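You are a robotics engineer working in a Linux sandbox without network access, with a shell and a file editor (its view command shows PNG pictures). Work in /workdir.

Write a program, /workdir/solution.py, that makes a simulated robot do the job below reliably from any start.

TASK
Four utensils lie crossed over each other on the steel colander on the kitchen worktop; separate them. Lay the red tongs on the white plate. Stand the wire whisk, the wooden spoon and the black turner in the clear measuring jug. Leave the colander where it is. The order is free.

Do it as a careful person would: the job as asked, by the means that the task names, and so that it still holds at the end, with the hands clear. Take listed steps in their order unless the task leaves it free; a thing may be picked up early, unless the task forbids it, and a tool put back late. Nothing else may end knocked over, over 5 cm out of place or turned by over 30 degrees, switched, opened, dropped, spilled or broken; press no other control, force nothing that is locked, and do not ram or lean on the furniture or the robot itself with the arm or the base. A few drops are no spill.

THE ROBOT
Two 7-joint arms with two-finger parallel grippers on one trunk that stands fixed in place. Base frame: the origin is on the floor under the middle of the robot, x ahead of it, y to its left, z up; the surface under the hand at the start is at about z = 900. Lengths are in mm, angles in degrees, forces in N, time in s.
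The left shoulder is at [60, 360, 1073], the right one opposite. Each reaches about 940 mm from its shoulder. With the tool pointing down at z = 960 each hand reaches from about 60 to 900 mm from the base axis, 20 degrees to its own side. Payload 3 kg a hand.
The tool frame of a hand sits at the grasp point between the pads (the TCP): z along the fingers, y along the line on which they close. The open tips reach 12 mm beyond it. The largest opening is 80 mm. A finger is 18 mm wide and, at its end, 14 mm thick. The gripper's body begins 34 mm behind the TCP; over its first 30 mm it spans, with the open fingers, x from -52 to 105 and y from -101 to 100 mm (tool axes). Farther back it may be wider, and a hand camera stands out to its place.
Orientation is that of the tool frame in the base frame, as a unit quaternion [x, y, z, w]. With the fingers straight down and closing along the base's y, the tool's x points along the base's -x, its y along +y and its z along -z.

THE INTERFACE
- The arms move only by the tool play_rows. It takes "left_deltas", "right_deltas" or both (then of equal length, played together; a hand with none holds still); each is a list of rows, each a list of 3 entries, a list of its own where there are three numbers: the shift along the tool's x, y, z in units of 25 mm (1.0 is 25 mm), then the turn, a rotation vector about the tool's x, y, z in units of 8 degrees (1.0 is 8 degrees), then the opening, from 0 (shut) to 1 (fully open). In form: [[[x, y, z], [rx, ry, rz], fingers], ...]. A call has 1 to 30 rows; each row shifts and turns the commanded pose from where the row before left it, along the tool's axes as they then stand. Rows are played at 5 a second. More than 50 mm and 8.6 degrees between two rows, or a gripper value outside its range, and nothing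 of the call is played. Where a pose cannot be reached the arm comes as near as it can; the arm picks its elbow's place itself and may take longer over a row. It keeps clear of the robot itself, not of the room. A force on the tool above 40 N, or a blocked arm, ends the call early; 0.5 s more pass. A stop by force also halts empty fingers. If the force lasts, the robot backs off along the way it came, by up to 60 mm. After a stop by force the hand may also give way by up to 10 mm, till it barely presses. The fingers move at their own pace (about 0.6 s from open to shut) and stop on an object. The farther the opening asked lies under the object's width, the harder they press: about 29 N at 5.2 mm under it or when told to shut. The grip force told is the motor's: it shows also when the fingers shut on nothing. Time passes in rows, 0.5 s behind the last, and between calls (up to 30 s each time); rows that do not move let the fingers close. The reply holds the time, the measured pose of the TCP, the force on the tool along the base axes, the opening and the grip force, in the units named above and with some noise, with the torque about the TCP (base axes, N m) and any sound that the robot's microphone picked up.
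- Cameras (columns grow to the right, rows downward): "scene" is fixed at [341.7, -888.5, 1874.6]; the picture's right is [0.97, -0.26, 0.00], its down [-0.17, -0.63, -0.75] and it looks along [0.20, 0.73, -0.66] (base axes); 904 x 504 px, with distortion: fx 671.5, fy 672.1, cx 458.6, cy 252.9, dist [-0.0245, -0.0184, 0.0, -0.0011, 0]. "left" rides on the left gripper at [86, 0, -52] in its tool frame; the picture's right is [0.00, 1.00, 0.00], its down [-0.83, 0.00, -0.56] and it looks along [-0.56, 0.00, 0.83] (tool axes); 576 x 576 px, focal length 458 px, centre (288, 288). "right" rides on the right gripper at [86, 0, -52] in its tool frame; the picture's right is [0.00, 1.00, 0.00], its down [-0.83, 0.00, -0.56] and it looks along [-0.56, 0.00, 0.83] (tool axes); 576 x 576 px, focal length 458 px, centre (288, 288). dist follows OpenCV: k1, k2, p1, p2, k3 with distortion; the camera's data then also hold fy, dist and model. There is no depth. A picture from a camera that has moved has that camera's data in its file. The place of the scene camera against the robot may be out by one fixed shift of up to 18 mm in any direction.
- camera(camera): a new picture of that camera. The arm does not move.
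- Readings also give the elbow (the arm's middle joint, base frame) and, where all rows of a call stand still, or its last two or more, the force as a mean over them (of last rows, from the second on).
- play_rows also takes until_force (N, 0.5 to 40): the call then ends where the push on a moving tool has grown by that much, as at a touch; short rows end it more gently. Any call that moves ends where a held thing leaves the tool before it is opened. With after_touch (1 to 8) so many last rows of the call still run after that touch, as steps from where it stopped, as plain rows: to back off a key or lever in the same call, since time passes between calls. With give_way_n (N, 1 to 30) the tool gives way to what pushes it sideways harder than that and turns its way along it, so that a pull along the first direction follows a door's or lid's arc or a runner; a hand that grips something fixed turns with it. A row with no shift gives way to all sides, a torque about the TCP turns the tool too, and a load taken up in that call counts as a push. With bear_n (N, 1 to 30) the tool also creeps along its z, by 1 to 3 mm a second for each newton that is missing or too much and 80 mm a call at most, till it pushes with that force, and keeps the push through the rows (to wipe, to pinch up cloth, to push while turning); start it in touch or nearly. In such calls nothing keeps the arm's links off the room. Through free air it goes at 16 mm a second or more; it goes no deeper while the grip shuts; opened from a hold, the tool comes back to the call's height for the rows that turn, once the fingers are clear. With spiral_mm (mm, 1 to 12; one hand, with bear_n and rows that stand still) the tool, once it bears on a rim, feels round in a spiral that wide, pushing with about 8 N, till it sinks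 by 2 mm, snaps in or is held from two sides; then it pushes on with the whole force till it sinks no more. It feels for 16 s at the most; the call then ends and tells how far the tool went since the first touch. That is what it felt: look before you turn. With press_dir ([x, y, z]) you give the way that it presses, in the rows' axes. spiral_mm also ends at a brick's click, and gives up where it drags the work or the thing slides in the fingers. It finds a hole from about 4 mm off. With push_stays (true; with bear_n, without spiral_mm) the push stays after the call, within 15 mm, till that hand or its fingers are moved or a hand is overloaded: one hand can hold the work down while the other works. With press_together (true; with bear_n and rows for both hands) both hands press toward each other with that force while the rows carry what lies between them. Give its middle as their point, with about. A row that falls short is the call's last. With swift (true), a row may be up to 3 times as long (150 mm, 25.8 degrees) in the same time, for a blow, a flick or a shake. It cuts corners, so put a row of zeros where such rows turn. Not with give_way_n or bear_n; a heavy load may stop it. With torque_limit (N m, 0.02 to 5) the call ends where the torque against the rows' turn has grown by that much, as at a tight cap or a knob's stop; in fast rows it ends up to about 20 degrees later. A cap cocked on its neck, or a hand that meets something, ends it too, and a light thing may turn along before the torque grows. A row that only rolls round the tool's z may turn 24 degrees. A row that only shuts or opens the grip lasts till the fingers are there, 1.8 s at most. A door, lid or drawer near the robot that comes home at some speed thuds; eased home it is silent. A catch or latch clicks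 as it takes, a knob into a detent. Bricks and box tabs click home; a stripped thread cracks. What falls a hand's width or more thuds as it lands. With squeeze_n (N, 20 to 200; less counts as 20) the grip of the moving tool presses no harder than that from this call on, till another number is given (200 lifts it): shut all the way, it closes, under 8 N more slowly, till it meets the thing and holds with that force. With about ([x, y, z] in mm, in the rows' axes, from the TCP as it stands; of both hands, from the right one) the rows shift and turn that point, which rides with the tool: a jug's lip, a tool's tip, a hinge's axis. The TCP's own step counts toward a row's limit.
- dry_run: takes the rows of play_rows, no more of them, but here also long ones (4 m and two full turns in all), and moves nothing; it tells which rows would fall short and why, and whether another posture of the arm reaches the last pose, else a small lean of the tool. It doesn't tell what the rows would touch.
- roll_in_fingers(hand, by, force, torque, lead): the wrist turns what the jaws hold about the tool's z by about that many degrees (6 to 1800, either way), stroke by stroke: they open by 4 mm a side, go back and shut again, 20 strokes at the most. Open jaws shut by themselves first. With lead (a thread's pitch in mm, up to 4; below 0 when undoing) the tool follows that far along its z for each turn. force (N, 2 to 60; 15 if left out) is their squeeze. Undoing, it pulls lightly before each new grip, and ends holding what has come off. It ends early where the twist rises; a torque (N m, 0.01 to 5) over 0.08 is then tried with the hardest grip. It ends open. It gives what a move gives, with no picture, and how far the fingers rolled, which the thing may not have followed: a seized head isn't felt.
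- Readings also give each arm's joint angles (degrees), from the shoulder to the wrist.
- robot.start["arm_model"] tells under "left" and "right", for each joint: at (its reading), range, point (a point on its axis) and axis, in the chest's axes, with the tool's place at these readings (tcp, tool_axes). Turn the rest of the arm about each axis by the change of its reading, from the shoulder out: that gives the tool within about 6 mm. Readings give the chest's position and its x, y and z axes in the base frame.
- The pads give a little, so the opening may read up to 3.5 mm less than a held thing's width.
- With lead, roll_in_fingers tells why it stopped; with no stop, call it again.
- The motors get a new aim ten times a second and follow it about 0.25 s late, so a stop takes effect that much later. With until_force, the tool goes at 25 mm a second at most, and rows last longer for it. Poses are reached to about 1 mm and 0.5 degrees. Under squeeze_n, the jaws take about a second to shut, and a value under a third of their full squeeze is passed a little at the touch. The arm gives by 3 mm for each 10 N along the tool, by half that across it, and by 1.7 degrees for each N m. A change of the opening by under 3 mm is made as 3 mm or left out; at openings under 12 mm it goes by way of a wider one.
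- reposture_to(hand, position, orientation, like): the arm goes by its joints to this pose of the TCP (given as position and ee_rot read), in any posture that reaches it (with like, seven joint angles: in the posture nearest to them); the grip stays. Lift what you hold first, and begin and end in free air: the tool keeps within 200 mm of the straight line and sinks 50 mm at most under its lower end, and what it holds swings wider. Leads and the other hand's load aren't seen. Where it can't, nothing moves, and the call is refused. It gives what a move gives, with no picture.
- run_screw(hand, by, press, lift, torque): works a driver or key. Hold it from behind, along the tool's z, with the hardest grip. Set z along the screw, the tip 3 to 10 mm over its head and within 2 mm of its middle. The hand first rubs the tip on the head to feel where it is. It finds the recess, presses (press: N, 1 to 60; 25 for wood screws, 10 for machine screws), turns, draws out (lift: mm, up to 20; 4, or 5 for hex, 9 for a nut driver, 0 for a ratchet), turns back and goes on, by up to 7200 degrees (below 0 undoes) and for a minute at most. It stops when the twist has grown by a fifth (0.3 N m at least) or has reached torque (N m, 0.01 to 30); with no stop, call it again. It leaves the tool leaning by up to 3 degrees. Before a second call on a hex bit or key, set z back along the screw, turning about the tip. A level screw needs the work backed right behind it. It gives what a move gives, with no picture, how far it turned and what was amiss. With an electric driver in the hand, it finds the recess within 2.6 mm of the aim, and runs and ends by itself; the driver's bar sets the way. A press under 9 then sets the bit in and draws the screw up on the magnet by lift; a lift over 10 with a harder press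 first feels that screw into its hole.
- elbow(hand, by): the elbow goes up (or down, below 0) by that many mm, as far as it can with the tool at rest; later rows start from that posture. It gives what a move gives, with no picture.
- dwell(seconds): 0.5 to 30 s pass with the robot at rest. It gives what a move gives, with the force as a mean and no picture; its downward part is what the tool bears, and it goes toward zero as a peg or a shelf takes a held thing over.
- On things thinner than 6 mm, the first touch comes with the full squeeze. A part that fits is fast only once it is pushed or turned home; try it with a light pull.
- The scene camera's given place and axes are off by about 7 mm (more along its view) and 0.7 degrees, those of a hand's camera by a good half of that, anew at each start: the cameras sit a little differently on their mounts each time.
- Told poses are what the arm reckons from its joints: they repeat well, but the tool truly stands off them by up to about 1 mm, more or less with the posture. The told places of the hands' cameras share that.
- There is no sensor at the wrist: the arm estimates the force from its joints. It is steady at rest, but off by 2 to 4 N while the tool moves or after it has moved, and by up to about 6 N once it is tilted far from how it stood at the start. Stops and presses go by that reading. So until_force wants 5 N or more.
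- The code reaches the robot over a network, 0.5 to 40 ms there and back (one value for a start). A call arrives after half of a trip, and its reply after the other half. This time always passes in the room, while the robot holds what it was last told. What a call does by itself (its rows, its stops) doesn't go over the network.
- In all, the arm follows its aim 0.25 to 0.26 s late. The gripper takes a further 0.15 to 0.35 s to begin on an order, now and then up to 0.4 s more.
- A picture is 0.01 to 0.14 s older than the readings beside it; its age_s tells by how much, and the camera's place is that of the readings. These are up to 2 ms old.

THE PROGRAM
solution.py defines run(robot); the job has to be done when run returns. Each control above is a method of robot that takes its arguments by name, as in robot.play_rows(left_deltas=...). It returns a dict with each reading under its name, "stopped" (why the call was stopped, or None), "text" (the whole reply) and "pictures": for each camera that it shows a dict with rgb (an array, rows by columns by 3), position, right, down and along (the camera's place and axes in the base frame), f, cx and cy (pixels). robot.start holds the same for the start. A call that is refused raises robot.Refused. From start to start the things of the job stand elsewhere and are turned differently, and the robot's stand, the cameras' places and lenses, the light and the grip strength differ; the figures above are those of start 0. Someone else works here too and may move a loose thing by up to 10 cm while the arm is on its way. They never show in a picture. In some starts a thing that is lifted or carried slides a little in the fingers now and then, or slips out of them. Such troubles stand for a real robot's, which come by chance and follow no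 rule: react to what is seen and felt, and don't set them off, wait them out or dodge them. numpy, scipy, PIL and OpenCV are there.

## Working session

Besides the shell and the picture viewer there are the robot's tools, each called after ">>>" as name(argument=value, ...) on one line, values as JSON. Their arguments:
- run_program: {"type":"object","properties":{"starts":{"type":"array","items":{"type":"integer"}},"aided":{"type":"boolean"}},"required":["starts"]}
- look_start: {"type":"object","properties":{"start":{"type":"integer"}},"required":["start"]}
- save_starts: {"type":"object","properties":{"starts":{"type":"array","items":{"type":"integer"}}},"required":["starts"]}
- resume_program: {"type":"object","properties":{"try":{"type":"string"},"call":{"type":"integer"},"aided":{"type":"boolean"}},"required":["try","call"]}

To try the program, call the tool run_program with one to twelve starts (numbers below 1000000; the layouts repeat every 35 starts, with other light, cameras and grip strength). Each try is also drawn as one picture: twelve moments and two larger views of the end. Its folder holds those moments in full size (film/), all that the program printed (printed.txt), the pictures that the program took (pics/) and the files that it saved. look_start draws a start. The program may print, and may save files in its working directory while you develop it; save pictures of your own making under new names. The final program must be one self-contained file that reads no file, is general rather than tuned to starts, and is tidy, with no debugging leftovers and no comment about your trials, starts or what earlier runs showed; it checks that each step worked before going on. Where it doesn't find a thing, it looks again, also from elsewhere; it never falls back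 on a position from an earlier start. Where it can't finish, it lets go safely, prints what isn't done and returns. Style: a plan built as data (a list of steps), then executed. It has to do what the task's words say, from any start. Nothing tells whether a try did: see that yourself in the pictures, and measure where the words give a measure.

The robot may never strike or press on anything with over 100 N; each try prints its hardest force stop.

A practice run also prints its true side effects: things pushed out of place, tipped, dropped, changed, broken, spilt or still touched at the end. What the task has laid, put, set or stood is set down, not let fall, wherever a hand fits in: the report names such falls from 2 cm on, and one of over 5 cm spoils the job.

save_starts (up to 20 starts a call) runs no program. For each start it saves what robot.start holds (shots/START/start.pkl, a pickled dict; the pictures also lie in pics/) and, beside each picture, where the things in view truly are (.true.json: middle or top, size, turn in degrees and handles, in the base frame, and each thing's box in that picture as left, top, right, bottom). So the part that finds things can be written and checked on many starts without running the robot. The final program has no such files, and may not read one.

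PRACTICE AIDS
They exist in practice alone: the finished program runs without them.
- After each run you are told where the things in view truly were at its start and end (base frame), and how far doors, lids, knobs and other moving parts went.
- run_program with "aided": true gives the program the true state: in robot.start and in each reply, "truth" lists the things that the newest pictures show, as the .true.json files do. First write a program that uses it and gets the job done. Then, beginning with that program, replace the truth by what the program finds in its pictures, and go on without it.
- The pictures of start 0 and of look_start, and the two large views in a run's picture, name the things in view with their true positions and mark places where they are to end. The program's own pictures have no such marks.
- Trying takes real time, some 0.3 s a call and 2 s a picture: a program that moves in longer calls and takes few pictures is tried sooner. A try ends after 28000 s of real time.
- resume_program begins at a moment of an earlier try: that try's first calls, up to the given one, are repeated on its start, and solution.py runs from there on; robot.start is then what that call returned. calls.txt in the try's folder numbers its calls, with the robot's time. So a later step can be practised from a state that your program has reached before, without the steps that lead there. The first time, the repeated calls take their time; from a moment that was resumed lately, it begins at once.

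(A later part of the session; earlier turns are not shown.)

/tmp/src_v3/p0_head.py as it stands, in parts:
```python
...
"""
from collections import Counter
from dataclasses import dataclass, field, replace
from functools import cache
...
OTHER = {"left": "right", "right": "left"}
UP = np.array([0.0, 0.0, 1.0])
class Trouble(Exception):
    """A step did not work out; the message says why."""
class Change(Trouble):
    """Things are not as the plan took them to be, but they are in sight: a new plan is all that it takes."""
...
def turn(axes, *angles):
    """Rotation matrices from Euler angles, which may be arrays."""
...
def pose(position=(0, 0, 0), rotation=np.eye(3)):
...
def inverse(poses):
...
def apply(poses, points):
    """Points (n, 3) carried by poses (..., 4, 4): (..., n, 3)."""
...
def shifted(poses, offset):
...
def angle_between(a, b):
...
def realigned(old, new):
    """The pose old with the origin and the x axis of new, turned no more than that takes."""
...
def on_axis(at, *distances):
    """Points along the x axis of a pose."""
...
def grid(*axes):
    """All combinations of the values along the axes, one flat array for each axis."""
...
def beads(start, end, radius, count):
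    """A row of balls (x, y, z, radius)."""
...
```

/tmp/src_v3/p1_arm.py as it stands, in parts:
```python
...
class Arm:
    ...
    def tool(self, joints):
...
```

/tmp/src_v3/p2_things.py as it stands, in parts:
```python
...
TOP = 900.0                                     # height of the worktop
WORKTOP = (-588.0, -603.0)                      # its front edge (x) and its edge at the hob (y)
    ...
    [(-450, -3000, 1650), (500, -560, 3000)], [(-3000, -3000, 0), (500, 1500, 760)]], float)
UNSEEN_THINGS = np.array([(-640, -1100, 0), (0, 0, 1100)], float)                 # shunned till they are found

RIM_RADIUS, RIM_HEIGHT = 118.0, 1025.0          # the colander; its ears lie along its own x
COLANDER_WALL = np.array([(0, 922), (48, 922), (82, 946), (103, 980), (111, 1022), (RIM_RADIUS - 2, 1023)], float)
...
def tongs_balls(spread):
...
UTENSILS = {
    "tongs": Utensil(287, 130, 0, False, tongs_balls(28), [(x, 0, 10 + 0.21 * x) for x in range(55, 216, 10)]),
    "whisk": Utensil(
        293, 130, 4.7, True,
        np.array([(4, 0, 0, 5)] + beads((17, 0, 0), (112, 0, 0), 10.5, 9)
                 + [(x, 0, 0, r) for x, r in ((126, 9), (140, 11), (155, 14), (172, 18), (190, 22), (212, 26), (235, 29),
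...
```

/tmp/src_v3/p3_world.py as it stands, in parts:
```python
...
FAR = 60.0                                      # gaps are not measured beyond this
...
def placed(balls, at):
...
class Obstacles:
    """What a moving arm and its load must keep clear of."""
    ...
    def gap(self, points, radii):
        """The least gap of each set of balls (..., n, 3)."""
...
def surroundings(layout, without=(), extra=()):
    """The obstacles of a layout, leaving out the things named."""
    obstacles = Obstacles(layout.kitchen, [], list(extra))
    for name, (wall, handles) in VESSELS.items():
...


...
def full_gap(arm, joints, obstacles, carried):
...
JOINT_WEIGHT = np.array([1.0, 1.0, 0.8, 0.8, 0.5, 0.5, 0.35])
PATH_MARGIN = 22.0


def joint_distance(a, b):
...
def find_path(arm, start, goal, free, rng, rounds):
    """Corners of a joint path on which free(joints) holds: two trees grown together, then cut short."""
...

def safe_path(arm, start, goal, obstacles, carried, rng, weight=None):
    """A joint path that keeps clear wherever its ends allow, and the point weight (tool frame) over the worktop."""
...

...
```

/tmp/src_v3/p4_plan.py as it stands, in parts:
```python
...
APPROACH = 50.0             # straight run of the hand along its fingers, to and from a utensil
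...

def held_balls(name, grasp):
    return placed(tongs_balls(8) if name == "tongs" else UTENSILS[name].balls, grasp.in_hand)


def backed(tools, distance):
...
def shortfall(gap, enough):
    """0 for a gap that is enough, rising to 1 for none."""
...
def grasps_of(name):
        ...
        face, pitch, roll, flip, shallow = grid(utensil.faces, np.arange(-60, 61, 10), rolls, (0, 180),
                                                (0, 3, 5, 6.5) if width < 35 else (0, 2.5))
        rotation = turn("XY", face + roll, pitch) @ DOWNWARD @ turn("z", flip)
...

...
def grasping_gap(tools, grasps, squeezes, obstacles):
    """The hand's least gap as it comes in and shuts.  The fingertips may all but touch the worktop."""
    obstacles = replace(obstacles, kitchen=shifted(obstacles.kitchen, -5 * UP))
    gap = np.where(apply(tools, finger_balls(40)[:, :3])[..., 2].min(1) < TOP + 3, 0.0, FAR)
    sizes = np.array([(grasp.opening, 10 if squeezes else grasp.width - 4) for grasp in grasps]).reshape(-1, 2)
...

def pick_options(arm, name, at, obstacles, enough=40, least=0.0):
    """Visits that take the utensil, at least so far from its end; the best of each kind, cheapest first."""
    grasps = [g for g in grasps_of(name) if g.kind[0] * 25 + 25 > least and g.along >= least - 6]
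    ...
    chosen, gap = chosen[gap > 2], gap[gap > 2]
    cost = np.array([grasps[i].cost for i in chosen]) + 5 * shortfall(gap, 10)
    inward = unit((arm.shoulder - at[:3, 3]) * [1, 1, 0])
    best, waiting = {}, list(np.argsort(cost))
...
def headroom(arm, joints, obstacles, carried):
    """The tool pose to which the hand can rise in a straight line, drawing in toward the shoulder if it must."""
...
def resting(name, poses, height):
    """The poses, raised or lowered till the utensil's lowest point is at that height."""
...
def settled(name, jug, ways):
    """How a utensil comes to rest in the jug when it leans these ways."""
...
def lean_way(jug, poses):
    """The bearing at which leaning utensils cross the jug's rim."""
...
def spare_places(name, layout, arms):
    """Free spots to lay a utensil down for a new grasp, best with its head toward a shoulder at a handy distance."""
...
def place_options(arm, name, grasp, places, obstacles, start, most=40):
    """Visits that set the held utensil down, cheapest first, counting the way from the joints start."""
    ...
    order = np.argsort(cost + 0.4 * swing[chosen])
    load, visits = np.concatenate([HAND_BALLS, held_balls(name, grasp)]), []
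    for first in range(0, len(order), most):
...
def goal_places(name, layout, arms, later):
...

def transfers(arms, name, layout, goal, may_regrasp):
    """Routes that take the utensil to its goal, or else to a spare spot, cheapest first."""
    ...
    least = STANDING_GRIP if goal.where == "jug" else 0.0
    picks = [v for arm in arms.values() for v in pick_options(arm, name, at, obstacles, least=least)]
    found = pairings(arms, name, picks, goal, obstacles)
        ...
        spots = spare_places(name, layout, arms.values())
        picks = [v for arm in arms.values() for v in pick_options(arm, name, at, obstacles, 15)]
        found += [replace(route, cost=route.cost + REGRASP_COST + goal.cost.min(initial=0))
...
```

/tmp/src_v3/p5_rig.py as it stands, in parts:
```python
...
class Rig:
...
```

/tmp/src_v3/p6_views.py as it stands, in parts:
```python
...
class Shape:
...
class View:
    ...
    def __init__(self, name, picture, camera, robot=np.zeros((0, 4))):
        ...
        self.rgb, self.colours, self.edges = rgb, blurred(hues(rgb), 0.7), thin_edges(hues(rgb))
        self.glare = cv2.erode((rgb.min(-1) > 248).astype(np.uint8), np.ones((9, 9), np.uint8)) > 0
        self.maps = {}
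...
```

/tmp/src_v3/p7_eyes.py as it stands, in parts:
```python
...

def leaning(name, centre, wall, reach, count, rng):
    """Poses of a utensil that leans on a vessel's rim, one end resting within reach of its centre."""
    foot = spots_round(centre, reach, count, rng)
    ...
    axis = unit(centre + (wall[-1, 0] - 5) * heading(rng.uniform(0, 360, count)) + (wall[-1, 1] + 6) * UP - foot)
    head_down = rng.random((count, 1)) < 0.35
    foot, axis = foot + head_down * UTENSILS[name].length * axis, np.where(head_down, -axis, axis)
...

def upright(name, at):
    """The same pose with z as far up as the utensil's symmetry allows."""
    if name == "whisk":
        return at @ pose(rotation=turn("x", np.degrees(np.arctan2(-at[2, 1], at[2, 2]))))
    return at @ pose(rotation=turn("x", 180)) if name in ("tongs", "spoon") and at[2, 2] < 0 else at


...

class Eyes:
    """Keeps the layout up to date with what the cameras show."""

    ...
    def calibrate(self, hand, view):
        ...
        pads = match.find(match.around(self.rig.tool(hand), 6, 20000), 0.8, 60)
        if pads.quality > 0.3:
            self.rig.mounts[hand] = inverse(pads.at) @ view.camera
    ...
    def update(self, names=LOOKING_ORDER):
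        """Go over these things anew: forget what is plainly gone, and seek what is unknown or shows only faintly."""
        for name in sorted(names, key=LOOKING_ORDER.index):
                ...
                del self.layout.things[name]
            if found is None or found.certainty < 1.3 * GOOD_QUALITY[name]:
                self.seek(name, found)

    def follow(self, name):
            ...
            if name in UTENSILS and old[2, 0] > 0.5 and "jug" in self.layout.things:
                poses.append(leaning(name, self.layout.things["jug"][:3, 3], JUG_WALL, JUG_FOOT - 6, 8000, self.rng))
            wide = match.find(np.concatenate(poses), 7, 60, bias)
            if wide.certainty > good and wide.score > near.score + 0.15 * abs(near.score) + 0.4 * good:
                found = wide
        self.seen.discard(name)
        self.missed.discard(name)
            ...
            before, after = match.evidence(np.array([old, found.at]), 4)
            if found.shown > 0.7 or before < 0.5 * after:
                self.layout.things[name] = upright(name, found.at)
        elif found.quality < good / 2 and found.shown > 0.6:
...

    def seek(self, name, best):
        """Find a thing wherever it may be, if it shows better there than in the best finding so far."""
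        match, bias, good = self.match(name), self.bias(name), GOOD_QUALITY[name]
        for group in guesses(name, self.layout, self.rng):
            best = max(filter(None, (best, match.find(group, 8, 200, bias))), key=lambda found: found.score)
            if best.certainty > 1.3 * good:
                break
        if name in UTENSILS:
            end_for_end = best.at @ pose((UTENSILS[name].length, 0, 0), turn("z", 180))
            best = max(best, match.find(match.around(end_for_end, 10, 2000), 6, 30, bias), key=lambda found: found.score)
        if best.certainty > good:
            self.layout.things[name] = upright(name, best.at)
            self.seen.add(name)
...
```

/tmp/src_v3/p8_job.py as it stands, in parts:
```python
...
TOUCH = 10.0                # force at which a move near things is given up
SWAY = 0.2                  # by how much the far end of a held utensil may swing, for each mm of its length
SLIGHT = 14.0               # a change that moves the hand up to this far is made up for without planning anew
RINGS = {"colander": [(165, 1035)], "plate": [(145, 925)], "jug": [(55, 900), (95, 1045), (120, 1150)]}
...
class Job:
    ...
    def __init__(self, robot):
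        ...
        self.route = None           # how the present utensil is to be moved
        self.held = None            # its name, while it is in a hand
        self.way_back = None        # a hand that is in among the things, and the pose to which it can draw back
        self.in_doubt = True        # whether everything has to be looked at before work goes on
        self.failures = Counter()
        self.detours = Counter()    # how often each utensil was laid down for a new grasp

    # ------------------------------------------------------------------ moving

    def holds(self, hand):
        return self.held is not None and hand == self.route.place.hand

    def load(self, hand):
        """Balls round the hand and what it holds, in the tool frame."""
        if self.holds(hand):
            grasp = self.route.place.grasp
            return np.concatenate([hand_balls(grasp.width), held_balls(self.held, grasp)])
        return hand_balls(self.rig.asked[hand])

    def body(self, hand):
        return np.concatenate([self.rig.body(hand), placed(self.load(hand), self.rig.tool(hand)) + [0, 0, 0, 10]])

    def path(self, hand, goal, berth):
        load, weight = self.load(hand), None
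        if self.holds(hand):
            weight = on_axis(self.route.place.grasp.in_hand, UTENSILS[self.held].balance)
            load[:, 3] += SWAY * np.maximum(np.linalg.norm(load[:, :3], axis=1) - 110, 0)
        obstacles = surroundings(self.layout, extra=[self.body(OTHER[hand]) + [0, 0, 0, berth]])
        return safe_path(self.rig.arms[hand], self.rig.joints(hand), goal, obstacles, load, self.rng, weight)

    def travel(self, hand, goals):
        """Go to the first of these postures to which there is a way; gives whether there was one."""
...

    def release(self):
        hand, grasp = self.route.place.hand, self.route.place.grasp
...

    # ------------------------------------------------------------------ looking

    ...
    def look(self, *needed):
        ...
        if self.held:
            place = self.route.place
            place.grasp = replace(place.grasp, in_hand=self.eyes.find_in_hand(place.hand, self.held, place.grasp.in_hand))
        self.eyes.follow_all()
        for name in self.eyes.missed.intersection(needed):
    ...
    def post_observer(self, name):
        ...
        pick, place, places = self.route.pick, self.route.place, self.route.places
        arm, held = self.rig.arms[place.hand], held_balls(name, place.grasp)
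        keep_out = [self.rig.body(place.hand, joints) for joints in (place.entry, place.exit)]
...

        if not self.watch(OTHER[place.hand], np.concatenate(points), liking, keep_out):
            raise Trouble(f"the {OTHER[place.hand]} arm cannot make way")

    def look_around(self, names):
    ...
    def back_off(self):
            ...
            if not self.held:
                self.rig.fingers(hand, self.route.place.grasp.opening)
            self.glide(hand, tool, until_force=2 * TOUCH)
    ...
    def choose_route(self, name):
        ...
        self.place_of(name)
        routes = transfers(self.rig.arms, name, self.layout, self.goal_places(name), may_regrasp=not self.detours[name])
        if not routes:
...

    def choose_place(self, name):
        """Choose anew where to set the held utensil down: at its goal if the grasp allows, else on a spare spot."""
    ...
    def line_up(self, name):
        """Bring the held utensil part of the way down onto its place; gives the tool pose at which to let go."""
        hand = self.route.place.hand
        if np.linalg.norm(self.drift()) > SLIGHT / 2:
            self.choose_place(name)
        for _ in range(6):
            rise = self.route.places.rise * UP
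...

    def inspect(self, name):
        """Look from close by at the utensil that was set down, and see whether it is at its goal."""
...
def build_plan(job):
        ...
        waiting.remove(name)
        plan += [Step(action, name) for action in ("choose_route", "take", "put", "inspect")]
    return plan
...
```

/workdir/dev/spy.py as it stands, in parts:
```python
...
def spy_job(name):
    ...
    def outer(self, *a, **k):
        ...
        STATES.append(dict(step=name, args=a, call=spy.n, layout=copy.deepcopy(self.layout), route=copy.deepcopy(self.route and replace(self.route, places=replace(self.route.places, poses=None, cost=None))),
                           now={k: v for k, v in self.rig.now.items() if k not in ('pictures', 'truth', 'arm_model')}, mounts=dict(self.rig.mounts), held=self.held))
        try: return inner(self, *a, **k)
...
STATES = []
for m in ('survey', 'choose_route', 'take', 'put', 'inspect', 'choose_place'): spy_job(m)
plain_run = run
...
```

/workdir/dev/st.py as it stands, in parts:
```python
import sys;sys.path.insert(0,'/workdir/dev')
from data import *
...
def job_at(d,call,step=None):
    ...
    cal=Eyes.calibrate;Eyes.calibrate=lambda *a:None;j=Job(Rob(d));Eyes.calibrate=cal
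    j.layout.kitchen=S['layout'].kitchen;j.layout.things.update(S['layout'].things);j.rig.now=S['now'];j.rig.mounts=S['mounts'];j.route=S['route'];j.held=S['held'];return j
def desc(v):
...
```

```bash
cd /workdir; python3 dev/lg.py 010_start6 0 1000 sp | head -120
```

```text
#0 t0 survey
    E4 upd sp? NONE q24/5.3>20/3.3>11/5.9>9/5.7>8/6.0>12/5.6
    E5 adj sp? NONE q
    E6 upd sp e2,2 q62/4.3>40/4.8
#26 t70 choose_route tongs
 route r74p20r-20:3.3 plate 1.8 cpu 1
#26 t70 take tongs
    E7 fol sp e2,1 q69/1.1
 #40 t100 play_rows moved tongs [935, -186, 1049] z [1021, 1077] yaw 79
 #41 t102 inhand tongs [-37. -12. 27. -66. -1. 43.] w 14.2
 width 14.2 of 25.75
#42 t103 put tongs
 #47 t113 inhand tongs [-35. -12. 29. -64. -2. 47.] w 14.2
    E9 fol sp e3,1 q66/0.9
#52 t119 choose_place tongs
 route r74p20r-20:3.3 plate 0.8 cpu 1
    E11 fol sp e2,2 q62/0.7
    E13 fol sp e2,3 q63/0.7
 #66 t140 play_rows moved tongs [787, 156, 936] z [917, 955] yaw 11
    E14 fol sp e2,3 q65/0.7
#70 t142 inspect tongs
    E15 fol sp e2,3 q65/0.7
#78 t152 choose_route whisk
 route r230p0r-20:1.5 jug 2.1 cpu 10
#78 t152 take whisk
    E16 fol sp e1,1 q60/1.1
 #94 t190 inhand whisk [-170. -2. 5. -90. 2. 10.] w 52.8
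 width 52.8 of 56
#95 t192 put whisk
    E18 fol sp e2,1 q68/1.1
    E20 fol sp e2,2 q69/1.1
 #111 t217 play_rows moved whisk [646, -222, 1027] z [885, 1170] yaw 43
    E21 fol sp e2,2 q68/1.2
#115 t219 inspect whisk
    E22 fol sp e4,3 q70/1.7
#120 t225 choose_route spoon
 route r191p-20r10:0.8 jug 3.3 cpu 4
#120 t225 take spoon
    E23 fol sp e1,2 q60/1.2
 #138 t261 inhand spoon [95. -1. 34. 39. -1. 14.] w 9.9
 width 9.9 of 12
#139 t262 put spoon
    E24 fin sp e2,4 q73/1.3|shift [-0. -1. -2. -1.  1. -0.]
    E26 fin sp e3,5 q71/1.2|shift [-1. -0. -0. -1.  0. -0.]
 #158 t298 play_rows moved spoon [641, -292, 1034] z [894, 1174] yaw -101
 #159 t300 play_rows moved whisk [657, -233, 1031] z [886, 1176] yaw 29
 #159 t300 play_rows moved jug [629, -269, 975] z [895, 1055] yaw -94
 #159 t300 play_rows moved spoon [650, -303, 1041] z [908, 1174] yaw -91
    E28 fol sp e314,277 m326 q0/1.3>52/1.3
#162 t300 inspect spoon
 #163 t306 play_rows moved whisk [652, -222, 1027] z [885, 1170] yaw 38
 #163 t306 play_rows moved jug [626, -263, 972] z [900, 1045] yaw -94
 #163 t306 play_rows moved spoon [631, -288, 1030] z [892, 1169] yaw -101
    E29 fol sp e298,300 m47 q2/1.8>42/1.6
 TROUBLE the spoon is not seen at the jug
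#168 t310 survey
    E31 upd sp e298,300 q41/3.2
    E32 adj sp e288,309 m13 q
#183 t329 choose_route turner
 route r181p-10r-20:1.1 jug 5.7 cpu 5
#183 t329 take turner
    E33 fol sp e289,308 m5 q50/0.8
 #200 t388 inhand turner [-121. -4. 23. -17. -3. 5.] w 8.7
 width 8.7 of 9.5
#201 t388 put turner
    E35 fol sp e288,309 q36/0.9
    E37 fol sp e289,308 q36/0.8
 #219 t424 play_rows moved whisk [653, -225, 1027] z [882, 1172] yaw 38
 #219 t424 play_rows moved spoon [635, -289, 1032] z [892, 1171] yaw -102
 #219 t424 play_rows moved turner [587, -288, 1044] z [895, 1192] yaw -110
    E38 fol sp e288,310 m6 q42/1.4
#223 t425 inspect turner
    E39 fol sp e288,309 m5 q36/1.6
#229 t437 choose_route spoon
 route r61p20r-30:2.4 spare spot 4.5 cpu 4
#229 t437 take spoon
    E40 fol sp e301,297 m20 q52/1.5
 CHANGE the spoon does not lie as it seemed to
 width 36 of 12
#243 t465 choose_route spoon
 route r101p30r60:1.6 spare spot 6.3 cpu 3
#243 t465 take spoon
    E41 fol sp e301,297 q52/1.3
 #256 t491 play_rows moved whisk [627, -206, 1025] z [884, 1166] yaw 84
 #256 t491 play_rows moved jug [624, -259, 972] z [900, 1045] yaw -91
 #256 t491 inhand spoon [96. 0. 52. 44. -1. 25.] w 10.4
 width 10.4 of 12
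#257 t493 put spoon
    E42 fin sp e301,297 q59/1.0|shift [-5.  3. 10.  4. -2. -6.]
    E44 fin sp e299,298 q52/0.9|shift [ 1.  1. -1. -1. -1.  2.]
 #273 t522 play_rows moved spoon [631, -618, 908] z [895, 921] yaw -102
    E46 fol sp e296,302 m22 q40/1.2
#277 t523 inspect spoon
    E47 fol sp e302,296 m11 q51/1.7
 CHANGE the spoon was laid down for a new grasp
#283 t531 choose_route spoon
 CHANGE no hand can take the spoon now
 route r101p30r60:1.6 spare spot 6.3 cpu 1
#283 t531 choose_route spoon
 CHANGE no hand can take the spoon now
 route r101p30r60:1.6 spare spot 6.3 cpu 1
#283 t531 choose_route spoon
 CHANGE no hand can take the spoon now
 route r101p30r60:1.6 spare spot 6.3 cpu 1
#283 t531 choose_route spoon
 CHANGE no hand can take the spoon now
 route r101p30r60:1.6 spare spot 6.3 cpu 1
real 2353 cpu 398
```

```bash
cd /workdir; cat > /tmp/e1.py <<'EOF'
import sys; sys.path.insert(0,'/workdir/dev')
from sub import sub
# ---- perception
sub('src/p6_views.py',("self.glare = cv2.erode((rgb.min(-1) > 248).astype(np.uint8), np.ones((9, 9), np.uint8)) > 0",
 "self.glare = cv2.erode(cv2.inRange(rgb, (251, 201, 0), (255, 255, 255)), np.ones((9, 9), np.uint8)) > 0"))
sub('src/p7_eyes.py',
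("pads.quality > 0.3","pads.quality > 0.2"),
('''def leaning(name, centre, wall, reach, count, rng):
    """Poses of a utensil that leans on a vessel's rim, one end resting within reach of its centre."""''',
'''def leaning(name, centre, wall, reach, count, rng, upended=0.35):
    """Poses of a utensil that leans on a vessel's rim, one end resting within reach of its centre."""'''),
("head_down = rng.random((count, 1)) < 0.35","head_down = rng.random((count, 1)) < upended"),
('''def upright(name, at):
    """The same pose with z as far up as the utensil's symmetry allows."""
    if name == "whisk":
        return at @ pose(rotation=turn("x", np.degrees(np.arctan2(-at[2, 1], at[2, 2]))))
    return at @ pose(rotation=turn("x", 180)) if name in ("tongs", "spoon") and at[2, 2] < 0 else at
''','''def apart(name, one, other):
    """How far a thing's ends are in one pose from where they are in another."""
    ends = (0, UTENSILS[name].length if name in UTENSILS else 0)
    return np.linalg.norm(on_axis(one, *ends) - on_axis(other, *ends), axis=1).max()


def tidied(name, at):
    """A utensil's pose with z as far up as its symmetry allows, and at rest on the worktop if it all but is."""
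    if name not in UTENSILS:
        return at
    if name == "whisk":
        at = at @ pose(rotation=turn("x", np.degrees(np.arctan2(-at[2, 1], at[2, 2]))))
    elif name != "turner" and at[2, 2] < 0:
        at = at @ pose(rotation=turn("x", 180))
    balance = np.array([UTENSILS[name].balance, 0, 0])
    roll, pitch = grid(np.arange(-12, 13, 3) * (name != "whisk"), np.arange(-3, 3.1, 0.25))
    rested = resting(name, at @ nudges(np.column_stack([np.zeros((len(roll), 3)), roll, pitch, 0 * roll]), balance), TOP)
    lowest = rested[apply(rested, balance[None])[:, 0, 2].argmin()]
    return lowest if apart(name, at, lowest) < 9 else at
'''),
("upright(name,","tidied(name,"),
('''        """Go over these things anew: forget what is plainly gone, and seek what is unknown or shows only faintly."""''',
'''        """Go over these things anew: forget what is plainly gone, and seek what is unknown or shows only faintly."""'''),
('''            if found is None or found.certainty < 1.3 * GOOD_QUALITY[name]:
                self.seek(name, found)
''','''            self.seek(name, found)
'''),
("JUG_FOOT - 6, 8000, self.rng))","JUG_FOOT - 6, 8000, self.rng, 0))"),
('''            if wide.certainty > good and wide.score > near.score + 0.15 * abs(near.score) + 0.4 * good:
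                found = wide
''','''            if wide.certainty > good and wide.score > near.score + 0.15 * abs(near.score) + 0.4 * good:
                found = wide
'''),
('''            if found.shown > 0.7 or before < 0.5 * after:
''','''            if (found.shown > 0.7 and apart(name, old, found.at) < 6) or before < min(0.3 + 0.6 * found.shown, 0.75) * after:
'''),
('''    def seek(self, name, best):
        """Find a thing wherever it may be, if it shows better there than in the best finding so far."""
        match, bias, good = self.match(name), self.bias(name), GOOD_QUALITY[name]
        for group in guesses(name, self.layout, self.rng):
            best = max(filter(None, (best, match.find(group, 8, 200, bias))), key=lambda found: found.score)
            if best.certainty > 1.3 * good:
                break
        if name in UTENSILS:
            end_for_end = best.at @ pose((UTENSILS[name].length, 0, 0), turn("z", 180))
            best = max(best, match.find(match.around(end_for_end, 10, 2000), 6, 30, bias), key=lambda found: found.score)
        if best.certainty > good:
''','''    def seek(self, name, known):
        """Find a thing wherever it may be, unless a known finding is beyond doubt; then see which way round it is."""
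        match, bias, good, best = self.match(name), self.bias(name), GOOD_QUALITY[name], known
        for group in guesses(name, self.layout, self.rng):
            if best and best.certainty > 1.3 * good:
                break
            best = max(filter(None, (best, match.find(group, 8, 200, bias))), key=lambda found: found.score)
        best = either_way(name, match, best, bias)
        if best is not known and best.certainty > good:
'''),
('''class Eyes:
''','''def either_way(name, match, found, bias):
    """The finding, or a better one with the utensil end for end."""
    if name not in UTENSILS:
        return found
    turned = found.at @ pose((UTENSILS[name].length, 0, 0), turn("z", 180))
    slid = turned @ pose(np.outer(np.arange(-60, 61, 20), (1, 0, 0)))
    other = match.find(match.around(slid, 10, 400).reshape(-1, 4, 4), 6, 30, bias)
    return other if other.score > 1.05 * found.score else found


class Eyes:
'''),
('''            if wide.certainty > good and wide.score > near.score + 0.15 * abs(near.score) + 0.4 * good:
                found = wide
''','''            if wide.certainty > good and wide.score > near.score + 0.15 * abs(near.score) + 0.4 * good:
                found = either_way(name, match, wide, bias)
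'''))
# ---- world
sub('src/p2_things.py',
('''UNSEEN_THINGS = np.array([(-640, -1100, 0), (0, 0, 1100)], float)                 # shunned till they are found
''','''UNSEEN_THINGS = np.array([(-640, -1100, 0), (0, 0, 1100)], float)                 # shunned till they are found
TRUNK = np.array(beads((-20, 0, 1100), (-20, 0, 1600), 110, 6))                   # the robot's own, in the base frame
'''))
sub('src/p3_world.py',
("Obstacles(layout.kitchen, [], list(extra))","Obstacles(layout.kitchen, [], [TRUNK, *extra])"),
('''PATH_MARGIN = 22.0
''','''PATH_MARGIN = 22.0
SWAY, DROOP = 0.2, 0.25     # by how much a held utensil may swing and sink, for each mm from the fingers
'''))
s=open('src/p3_world.py').read()
s=s[:s.index('def safe_path')]+'''def load_room(tools, obstacles, name, in_hand):
    """The gap that a held utensil keeps even if it turns in the fingers, and how well it is over the worktop."""
    balls = placed(UTENSILS[name].balls, in_hand)
    points = apply(tools, balls[:, :3])
    points[..., 2] -= DROOP * np.linalg.norm((points - tools[:, None, :3, 3])[..., :2], axis=-1)
    swayed = balls[:, 3] + SWAY * np.maximum(np.linalg.norm(balls[:, :3], axis=1) - 110, 0)
    weight = apply(inverse(obstacles.kitchen) @ tools, on_axis(in_hand, UTENSILS[name].balance))[:, 0]
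    return [obstacles.gap(points, swayed) + PATH_MARGIN / 2, (weight[:, 0] - WORKTOP[0]) / 2]


def safe_path(arm, start, goal, obstacles, carried, rng, held=None):
    """A joint path that keeps clear wherever its ends allow.  held: the name and in-hand pose of a utensil."""
    def room(joints):
        more = load_room(arm.tool(joints), obstacles, *held) if held else []
        return np.column_stack([full_gap(arm, joints, obstacles, carried), *more])

    ends = np.array([start, goal])
    at_ends = room(ends) - 1.5
    for growth, rounds in (((2, 2, 2), 150), ((2, 0.3, 0.7), 200), ((0.7, 0, 0), 300), ((0, -9, 0), 500)):
        def free(joints):
            wanted = at_ends + joint_distance(joints[:, None], ends)[..., None] * growth[:at_ends.shape[1]]
            return (room(joints) > np.minimum(wanted.min(1), PATH_MARGIN)).all(1)
        path = find_path(arm, start, goal, free, rng, rounds)
        if path:
            return path
    return None
'''
open('src/p3_world.py','w').write(s)
# ---- planner
sub('src/p4_plan.py',
("(0, 3, 5, 6.5) if width < 35","(0, 3, 5, 6.5, 8) if width < 35"),
("[..., 2].min(1) < TOP + 3, 0.0, FAR)","[..., 2].min(1) < TOP + 2.5, 0.0, FAR)"),
('''def pick_options(arm, name, at, obstacles, enough=40, least=0.0):
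    """Visits that take the utensil, at least so far from its end; the best of each kind, cheapest first."""''',
'''def pick_options(arm, name, at, obstacles, enough=40, least=0.0, shunned=()):
    """Visits that take the utensil, at least so far from its end; the best of each kind, cheapest first.

    shunned: distances from its end at which a grasp has failed.
    """'''),
('''    cost = np.array([grasps[i].cost for i in chosen]) + 5 * shortfall(gap, 10)
''','''    cost = np.array([grasps[i].cost + 3 * sum(abs(grasps[i].along - x) < 25 for x in shunned) for i in chosen])
    cost = cost + 5 * shortfall(gap, 10)
'''),
("def transfers(arms, name, layout, goal, may_regrasp):","def transfers(arms, name, layout, goal, may_regrasp, shunned):"),
("pick_options(arm, name, at, obstacles, least=least)]","pick_options(arm, name, at, obstacles, 40, least, shunned)]"),
("pick_options(arm, name, at, obstacles, 15)]","pick_options(arm, name, at, obstacles, 15, 0, shunned)]"),
('''def held_balls(name, grasp):
    return placed(tongs_balls(8) if name == "tongs" else UTENSILS[name].balls, grasp.in_hand)
''','''def held_balls(name, in_hand):
    return placed(tongs_balls(8) if name == "tongs" else UTENSILS[name].balls, in_hand)
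'''),
("held_balls(name, grasp)]), []","held_balls(name, grasp.in_hand)]), []"))
EOF
python3 /tmp/e1.py; grep -n "REFUSED" runs/010_*/log.txt runs/008_*/log.txt | cut -c1-330 | head -12
```

```text
runs/010_start1/log.txt:120:  #254 REFUSED it found no way there; nothing moved right [ 44.  46. -39.  49.  36.  97. -93.] [  8.  29.  56.  36.  -7.  84. 100.] [  55.   47.  -43.   47.   13.   88. -140.]
runs/010_start1/log.txt:121:  #261 REFUSED it found no way there; nothing moved right [  1.  44. -34.  57. 113. 127.  62.] [  8.  29.  56.  36.  -7.  84. 100.] [  4.  44. -54.  56.  99. 122.  54.]
runs/010_start7/log.txt:55:  #90 REFUSED it found no way there; nothing moved left [ 154.   65. -126.   86.   23.   61. -169.] [ 133.   54. -128.   81.   30.   64. -167.] [ 67.  39. -60.  73. -41. 100. -97.]
runs/010_start7/log.txt:56:  #91 REFUSED it found no way there; nothing moved left [ 154.   65. -126.   86.   23.   61. -169.] [ 133.   54. -128.   81.   30.   64. -167.] [ 67.  39. -60.  73. -41. 100. -97.]
runs/010_start7/log.txt:57:  #94 REFUSED it found no way there; nothing moved left [ 147.   62. -127.   84.   27.   61. -168.] [ 141.   58. -127.   82.   28.   61. -166.] [ 67.  39. -60.  73. -41. 100. -97.]
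runs/010_start7/log.txt:62:  #95 REFUSED it found no way there; nothing moved left [ 154.   65. -126.   86.   23.   61. -169.] [ 141.   58. -127.   82.   28.   61. -166.] [ 67.  39. -60.  73. -41. 100. -97.]
runs/010_start7/log.txt:63:  #96 REFUSED it found no way there; nothing moved left [ 154.   65. -126.   86.   23.   61. -169.] [ 141.   58. -127.   82.   28.   61. -166.] [ 67.  39. -60.  73. -41. 100. -97.]
runs/010_start7/log.txt:64:  #97 REFUSED it found no way there; nothing moved left [ 147.   62. -127.   84.   26.   61. -168.] [ 141.   58. -127.   82.   28.   61. -166.] [ 67.  39. -60.  73. -41. 100. -97.]
```

```bash
cd /workdir; cat > /tmp/e2.py <<'EOF'
import sys; sys.path.insert(0,'/workdir/dev')
from sub import sub
sub('src/p0_head.py',("from collections import Counter\n","from collections import Counter, defaultdict\n"))
sub('src/p4_plan.py',("grasps[i].cost + 3 * sum(","grasps[i].cost + 2 * sum("))
s=open('src/p8_job.py').read()
def between(a,b,new):
    global s
    i=s.index(a);j=s.index(b,i);s=s[:i]+new+s[j:]
s=s.replace("SWAY = 0.2                  # by how much the far end of a held utensil may swing, for each mm of its length\n","")
s=s.replace('''        self.held = None            # its name, while it is in a hand
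''','''        self.held = None            # its name, while it is in a hand
        self.in_hand = None         # its pose in the tool frame, as last seen
''').replace('''        self.detours = Counter()    # how often each utensil was laid down for a new grasp
''','''        self.detours = Counter()    # how often each utensil was laid down for a new grasp
        self.bad_grasps = defaultdict(list)         # where along each utensil a grasp has failed
''')
between("    def holds(","    def body(",'''    def holds(self, hand):
        return self.held is not None and hand == self.route.pick.hand

    def load(self, hand):
        """Balls round the hand and what it holds, in the tool frame."""
        if self.holds(hand):
            return np.concatenate([hand_balls(self.route.pick.grasp.width), held_balls(self.held, self.in_hand)])
        return hand_balls(self.rig.asked[hand])

''')
between("    def path(","    def travel(",'''    def path(self, hand, goal, berth):
        obstacles = surroundings(self.layout, extra=[self.body(OTHER[hand]) + [0, 0, 0, berth]])
        held = (self.held, self.in_hand) if self.holds(hand) else None
        return safe_path(self.rig.arms[hand], self.rig.joints(hand), goal, obstacles, self.load(hand), self.rng, held)

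''')
between("    def release(","    # ------------------------------------------------------------------ looking",'''    def release(self, at):
        """Open as wide as there is room for and draw back, leaving the utensil to come to rest at this pose."""
        hand, opening = self.route.pick.hand, self.route.pick.grasp.opening
        way_out, obstacles = backed(self.rig.tool(hand), np.linspace([0], [APPROACH], 4)), surroundings(self.layout)
        while opening < 80 and obstacles.gap_at(way_out, finger_balls(opening + 4)).min() > 5:
            opening += 4
        self.layout.things[self.held], self.held, self.way_back = at, None, None
        self.rig.fingers(hand, opening)
        self.glide(hand, way_out[-1], speed=40)

''')
s=s.replace('''            place = self.route.place
            place.grasp = replace(place.grasp, in_hand=self.eyes.find_in_hand(place.hand, self.held, place.grasp.in_hand))
''','''            self.in_hand = self.eyes.find_in_hand(self.route.pick.hand, self.held, self.in_hand)
''').replace("held_balls(name, place.grasp)","held_balls(name, place.grasp.in_hand)")
s=s.replace('''        if not self.watch(OTHER[place.hand], np.concatenate(points), liking, keep_out):
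            raise Trouble(f"the {OTHER[place.hand]} arm cannot make way")
''','''        idle = OTHER[place.hand]
        self.watch(idle, np.concatenate(points), liking, keep_out)
        body = self.rig.body(idle, spare=0)
        if (ball_gap(body[:, :3], np.concatenate(keep_out)) < body[:, 3]).any():
            raise Trouble(f"the {idle} arm cannot make way")
''')
s=s.replace("self.rig.fingers(hand, self.route.place.grasp.opening)","self.rig.fingers(hand, self.route.pick.grasp.opening)")
s=s.replace('''self.goal_places(name), may_regrasp=not self.detours[name])''','''self.goal_places(name), not self.detours[name],
                           self.bad_grasps[name])''')
between("    def choose_place(","    def inspect(",'''    def grasp_for(self, places):
        """The grasp to reckon with.  A utensil that hangs down in the fingers swings back as it is laid flat."""
        grasp, along = self.route.pick.grasp, inverse(self.in_hand)[0, 3]
        slide = on_axis(self.in_hand, along)[0] - on_axis(grasp.in_hand, along)[0]
        return replace(grasp, in_hand=self.in_hand if places.where == "jug" else shifted(grasp.in_hand, slide))

    def choose_place(self, name):
        """Choose anew where to set the held utensil down: at its goal if the grasp allows, else on a spare spot."""
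        hand = self.route.pick.hand
        choices = [self.goal_places(name), spare_places(name, self.layout, self.rig.arms.values())]
        for places in choices[::-1] if self.failures[name] > 1 + 2 * self.detours[name] else choices:
            grasp = self.grasp_for(places)
            places.rise += apart(name, grasp.in_hand, self.in_hand)
            visits = place_options(self.rig.arms[hand], name, grasp, places, surroundings(self.layout), self.rig.joints(hand))
            if visits:
                self.route = replace(self.route, place=visits[0], places=places)
                return self.post_observer(name)
        raise Trouble(f"no place for the {name} as it is held")

    def approach(self, name):
        """Bring the open hand before the utensil, and correct the grasp by what is seen from there."""
        pick = self.route.pick
        self.post_observer(name)
        self.rig.fingers(pick.hand, pick.grasp.opening)
        self.enter(pick)
        self.look(name)
        at = realigned(pick.at, self.place_of(name))
        tool = at @ inverse(pick.grasp.in_hand)
        room = grasping_gap(tool[None], [pick.grasp], name == "tongs", surroundings(self.layout, (name,)))[0]
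        if stray(tool, pick.tool) > SLIGHT or room < -1:
            self.way_back = None
            raise Change(f"the {name} does not lie as it seemed to")
        self.route.pick = replace(pick, at=at, tool=tool, leave=shifted(tool, (pick.leave - pick.tool)[:3, 3]))

    def take(self, name):
        """Grasp the utensil and lift it.  If it turns in the fingers so that it stays among the things, put it back."""
        pick, hand = self.route.pick, self.route.pick.hand
        self.bad_grasps[name].append(pick.grasp.along)
        self.glide(hand, backed(pick.tool, APPROACH - 12))
        self.glide(hand, pick.tool, until_force=TOUCH)
        self.rig.fingers(hand, 0)
        if self.rig.width(hand) < 3:
            raise Trouble(f"the fingers shut on nothing at the {name}")
        self.held, self.in_hand = name, pick.grasp.in_hand
        del self.layout.things[name]
        self.glide(hand, pick.leave, speed=40)
        self.way_back = None
        obstacles = surroundings(self.layout, extra=[self.body(OTHER[hand])])
        self.glide(hand, headroom(self.rig.arms[hand], self.rig.joints(hand), obstacles, self.load(hand)))
        self.look()
        room = surroundings(self.layout).gap_at(self.rig.tool(hand), held_balls(name, self.in_hand))
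        if angle_between(self.in_hand[:3, 0], pick.grasp.in_hand[:3, 0]) > 8 and room < 12 and len(self.bad_grasps[name]) < 4:
            self.glide(hand, pick.leave, until_force=TOUCH)
            self.check_move(hand, self.rig.glide(hand, pick.tool, until_force=TOUCH) and None)
            self.release(pick.at)
            self.look()
            raise Change(f"the {name} turned in the fingers and was put back")
        self.bad_grasps[name].pop()

    def drift(self):
        """How far the vessel for which the route is bound has moved since the route was chosen."""
        places = self.route.places
        return self.place_of(places.where)[:3, 3] - places.centre if places.where in VESSELS else np.zeros(3)

    def aim(self, name):
        """The tool pose at which to let go, or None if the utensil or its goal is too far from what was planned."""
        place, places = self.route.place, self.route.places
        at, in_hand = shifted(place.at, self.drift()), self.grasp_for(places).in_hand
        way_down = shifted(at, np.outer(np.linspace(0.2, 1, 5), places.rise * UP))
        room = surroundings(self.layout, (places.where,)).gap_at(way_down, UTENSILS[name].balls).min()
        tool, sag = at @ inverse(in_hand), apart(name, in_hand, self.in_hand)
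        return tool if stray(tool, place.tool) <= SLIGHT and room > -3 and sag < places.rise - 45 else None

    def line_up(self, name):
        """Bring the held utensil part of the way down onto its place; gives the tool pose at which to let go."""
        hand = self.route.pick.hand
        for _ in range(6):
            if self.aim(name) is None:
                self.back_off()
                self.choose_place(name)
            self.enter(self.route.place)
            where, rise = self.route.places.where, self.route.places.rise * UP
            self.look(where)
            if (tool := self.aim(name)) is None:
                continue
            self.way_back = hand, shifted(tool, rise)
            self.glide(hand, shifted(tool, rise))
            self.glide(hand, shifted(tool, 0.6 * rise), until_force=TOUCH)
            self.look(where)
            if (tool := self.aim(name)) is not None:
                return tool
        raise Trouble(f"the {name} could not be lined up")

    def lower(self, hand, tool):
        """Lower the held utensil to this tool pose, or till it touches something shortly before."""
        stopped = self.rig.glide(hand, tool, until_force=TOUCH)
        self.check_move(hand, stopped if stray(self.rig.tool(hand), tool) > SLIGHT else None)

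    def put(self, name):
        tool = self.line_up(name)
        hand, places = self.route.pick.hand, self.route.places
        self.glide(hand, shifted(tool, 0.5 * places.rise * UP), until_force=TOUCH)
        self.lower(hand, tool)
        at = shifted(self.route.place.at, self.drift())
        if places.where == "jug":
            at = settled(name, self.place_of("jug"), lean_way(self.place_of("jug"), at))
        self.release(at)
        self.detours[name] += places.where not in VESSELS
        self.look()

''')
s=s.replace("self.check_move(hand, self.rig.glide(hand, pick.tool, until_force=TOUCH) and None)","self.lower(hand, pick.tool)")
s=s.replace('''            hand = self.route.place.hand
            self.rig.glide(hand, shifted(self.rig.tool(hand), (TOP - self.rig.tool(hand)[2, 3]) * UP), until_force=TOUCH)
            self.release()
''','''            hand = self.route.pick.hand
            self.rig.glide(hand, shifted(self.rig.tool(hand), (TOP - self.rig.tool(hand)[2, 3]) * UP), until_force=TOUCH)
            self.release(self.rig.tool(hand) @ self.in_hand)
''').replace('("choose_route", "take", "put", "inspect")','("choose_route", "approach", "take", "put", "inspect")')
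open('src/p8_job.py','w').write(s)
sub('dev/spy.py',("('survey', 'choose_route', 'take',","('survey', 'choose_route', 'approach', 'take',"),("mounts=dict(self.rig.mounts), held=self.held))","mounts=dict(self.rig.mounts), held=self.held, in_hand=self.in_hand))"))
sub('dev/st.py',("j.held=S['held'];","j.held=S['held'];j.in_hand=S.get('in_hand');"))
EOF
python3 /tmp/e2.py; python3 build.py dev/spy.py; python3 -m pyflakes lib.py 2>&1 | head
cat > /tmp/t_bed.py <<'EOF'
import sys;sys.path.insert(0,'/workdir/dev')
from st import *
for f in sorted(glob.glob('/workdir/runs/010*/trace.pkl')):
    last=None
    for i,e in enumerate(pickle.load(open(f,'rb'))['events']):
        for n in UTENSILS:
            if n in e['est'] and n in e['truth'] and e['held']!=n and e['truth'][n][2,3]<930 and abs(e['truth'][n][2,0])<.3 and n in e['found']:
                a=e['est'][n];b=tidied(n,a);L=UTENSILS[n].length;t=e['truth'][n]
                key=(n,tuple(np.round(t[:2,3]/10)))
                if key!=last: print(f.split('/')[-2],i,n,'est',on_axis(a,0,L)[:,2],'bed',on_axis(b,0,L)[:,2],'true',on_axis(t,0,L)[:,2],'roll',np.degrees(np.arctan2([a[2,1],b[2,1]],[a[2,2],b[2,2]])))
                last=key
EOF
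export OMP_NUM_THREADS=1 OPENBLAS_NUM_THREADS=1; python3 /tmp/t_bed.py | head -30
```

```text
python3.13: No module named pyflakes
010_start1 33 spoon est [906.4 914.4] bed [906.4 910.7] true [904.5 909.5] roll [-26.1 -14.1]
010_start1 37 spoon est [905.9 906.9] bed [906.7 906.4] true [904.5 909.5] roll [ 2.9 -0.1]
010_start6 46 spoon est [906.1 909.8] bed [906.8 908. ] true [904.5 909.5] roll [18.5  6.5]
010_start7 27 spoon est [904.8 907.1] bed [906.7 906.4] true [904.5 909.6] roll [1.6 1.6]
010_start7 34 turner est [907.2 912.3] bed [907.4 912.5] true [907.9 914.1] roll [0.1 0.1]
010_start7 35 spoon est [905.3 908.2] bed [906.5 906.7] true [904.5 909.6] roll [-7.  2.]
010_start7 35 turner est [907.6 912.7] bed [907.9 912.9] true [907.9 914.1] roll [-1.6  1.4]
010_start7 36 spoon est [905.3 908.2] bed [906.5 906.7] true [904.5 909.6] roll [-7.  2.]
010_start7 36 turner est [907.4 913.6] bed [908.  912.7] true [907.9 914.1] roll [ 1.8 -1.2]
010_start7 38 spoon est [906. 907.] bed [906.7 906.4] true [904.5 909.6] roll [-1.9  1.1]
010_start9 29 turner est [907.6 912. ] bed [908.  912.3] true [907.9 914.1] roll [0.4 0.4]
010_start9 33 turner est [907.3 911.4] bed [907.4 912.8] true [907.9 914.1] roll [-0. -0.]
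```

>>> run_program(starts=[4,6], aided=true)

```text
start 4: the program ran to its end; ended at 580 s after 261 calls; force stops 0; side effects: none; picture: runs/011_start4/film.png
truly, at the start (base frame, mm): tongs middle [916.0, -67.0, 1048.0], turned 90.0 degrees; dinner plate middle [672.0, 216.0, 912.0], turned -10.0 degrees; whisk middle [802.0, -64.0, 1044.0], turned 101.0 degrees; measuring jug middle [614.0, -198.0, 972.0], turned -36.0 degrees; wooden spoon middle [891.0, -13.0, 1032.0], turned 180.0 degrees; turner middle [890.0, -102.0, 1032.0], turned 179.0 degrees; colander middle [891.0, -62.0, 962.0], turned 180.0 degrees; microwave door middle [822.0, 86.0, 1542.0], turned to 0.0 degrees (shut 0.0, open 100.0)
truly, at the end (base frame, mm): tongs middle [684.0, 219.0, 939.0], turned 0.0 degrees; dinner plate middle [672.0, 216.0, 912.0], turned -10.0 degrees; whisk middle [627.0, -206.0, 1029.0], turned -50.0 degrees; measuring jug middle [613.0, -197.0, 972.0], turned -37.0 degrees; wooden spoon middle [563.0, -159.0, 1029.0], turned 120.0 degrees; turner middle [658.0, -201.0, 1043.0], turned -32.0 degrees; colander middle [889.0, -96.0, 962.0], turned 165.0 degrees; microwave timer dial middle [794.0, -138.0, 1500.0], turned to 0.0 degrees (shut 0.0, open 300.0); microwave door middle [822.0, 86.0, 1542.0], turned to 0.0 degrees (shut 0.0, open 100.0)
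truly, parts that move: microwave door turns from 0 (shut) to 100 (open) degrees: 0 at the start, 0 to 0 on the way, 0 at the end; front left hob knob turns from 0 (shut) to 240 (open) degrees: 0 at the start, 0 to 0 on the way, 0 at the end; back left hob knob turns from 0 (shut) to 240 (open) degrees: 0 at the start, 0 to 0 on the way, 0 at the end; top kitchen drawer slides from 0 (shut) to 410 (open) mm: 0 at the start, 0 to 0 on the way, 0 at the end; oven function knob turns from 0 (shut) to 120 (open) degrees: 0 at the start, 0 to 0 on the way, 0 at the end; hood light switch turns from -7 (shut) to 7 (open) degrees: 7 at the start, 7 to 7 on the way, 7 at the end; microwave timer dial turns from 0 (shut) to 300 (open) degrees: 0 at the start, 0 to 0 on the way, 0 at the end
Planning anew: no hand can take the tongs now.
Planning anew: the whisk turned in the fingers and was put back.
Trouble in approach: the whisk is no longer where it was.
Planning anew: no hand can take the spoon now.
Planning anew: no hand can take the spoon now.
All four utensils are in place.

start 6: the program ran to its end; ended at 398 s after 203 calls; force stops 0; side effects: none; picture: runs/011_start6/film.png
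truly, at the start (base frame, mm): tongs middle [916.0, -185.0, 1048.0], turned 87.0 degrees; dinner plate middle [779.0, 155.0, 912.0], turned -2.0 degrees; whisk middle [802.0, -178.0, 1044.0], turned 98.0 degrees; measuring jug middle [624.0, -265.0, 972.0], turned -90.0 degrees; wooden spoon middle [893.0, -130.0, 1032.0], turned 177.0 degrees; turner middle [888.0, -218.0, 1032.0], turned 177.0 degrees; colander middle [891.0, -179.0, 962.0], turned 177.0 degrees; microwave door middle [822.0, 36.0, 1542.0], turned to 0.0 degrees (shut 0.0, open 100.0); microwave timer dial middle [794.0, -188.0, 1500.0], turned to 0.0 degrees (shut 0.0, open 300.0)
truly, at the end (base frame, mm): tongs middle [788.0, 161.0, 939.0], turned 21.0 degrees; dinner plate middle [779.0, 155.0, 912.0], turned -2.0 degrees; whisk middle [650.0, -247.0, 1029.0], turned -33.0 degrees; measuring jug middle [618.0, -259.0, 972.0], turned -88.0 degrees; wooden spoon middle [659.0, -227.0, 1036.0], turned -15.0 degrees; turner middle [569.0, -215.0, 1041.0], turned 129.0 degrees; colander middle [891.0, -179.0, 962.0], turned 177.0 degrees; microwave timer dial middle [794.0, -188.0, 1500.0], turned to 0.0 degrees (shut 0.0, open 300.0); microwave power dial middle [794.0, -188.0, 1590.0], turned to 180.0 degrees (shut 0.0, open 180.0); microwave door middle [822.0, 36.0, 1542.0], turned to 0.0 degrees (shut 0.0, open 100.0); front left hob knob middle [523.0, -385.0, 815.0], turned to 0.0 degrees (shut 0.0, open 240.0)
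truly, parts that move: microwave door turns from 0 (shut) to 100 (open) degrees: 0 at the start, 0 to 0 on the way, 0 at the end; microwave timer dial turns from 0 (shut) to 300 (open) degrees: 0 at the start, 0 to 0 on the way, 0 at the end; front left hob knob turns from 0 (shut) to 240 (open) degrees: 0 at the start, 0 to 0 on the way, 0 at the end; back left hob knob turns from 0 (shut) to 240 (open) degrees: 0 at the start, 0 to 0 on the way, 0 at the end; oven function knob turns from 0 (shut) to 120 (open) degrees: 0 at the start, 0 to 0 on the way, 0 at the end; microwave power dial turns from 0 (shut) to 180 (open) degrees: 180 at the start, 180 to 180 on the way, 180 at the end; top kitchen drawer slides from 0 (shut) to 410 (open) mm: 0 at the start, 0 to 0 on the way, 0 at the end; middle kitchen drawer slides from 0 (shut) to 410 (open) mm: 0 at the start, 0 to 0 on the way, 0 at the end
All four utensils are in place.
```

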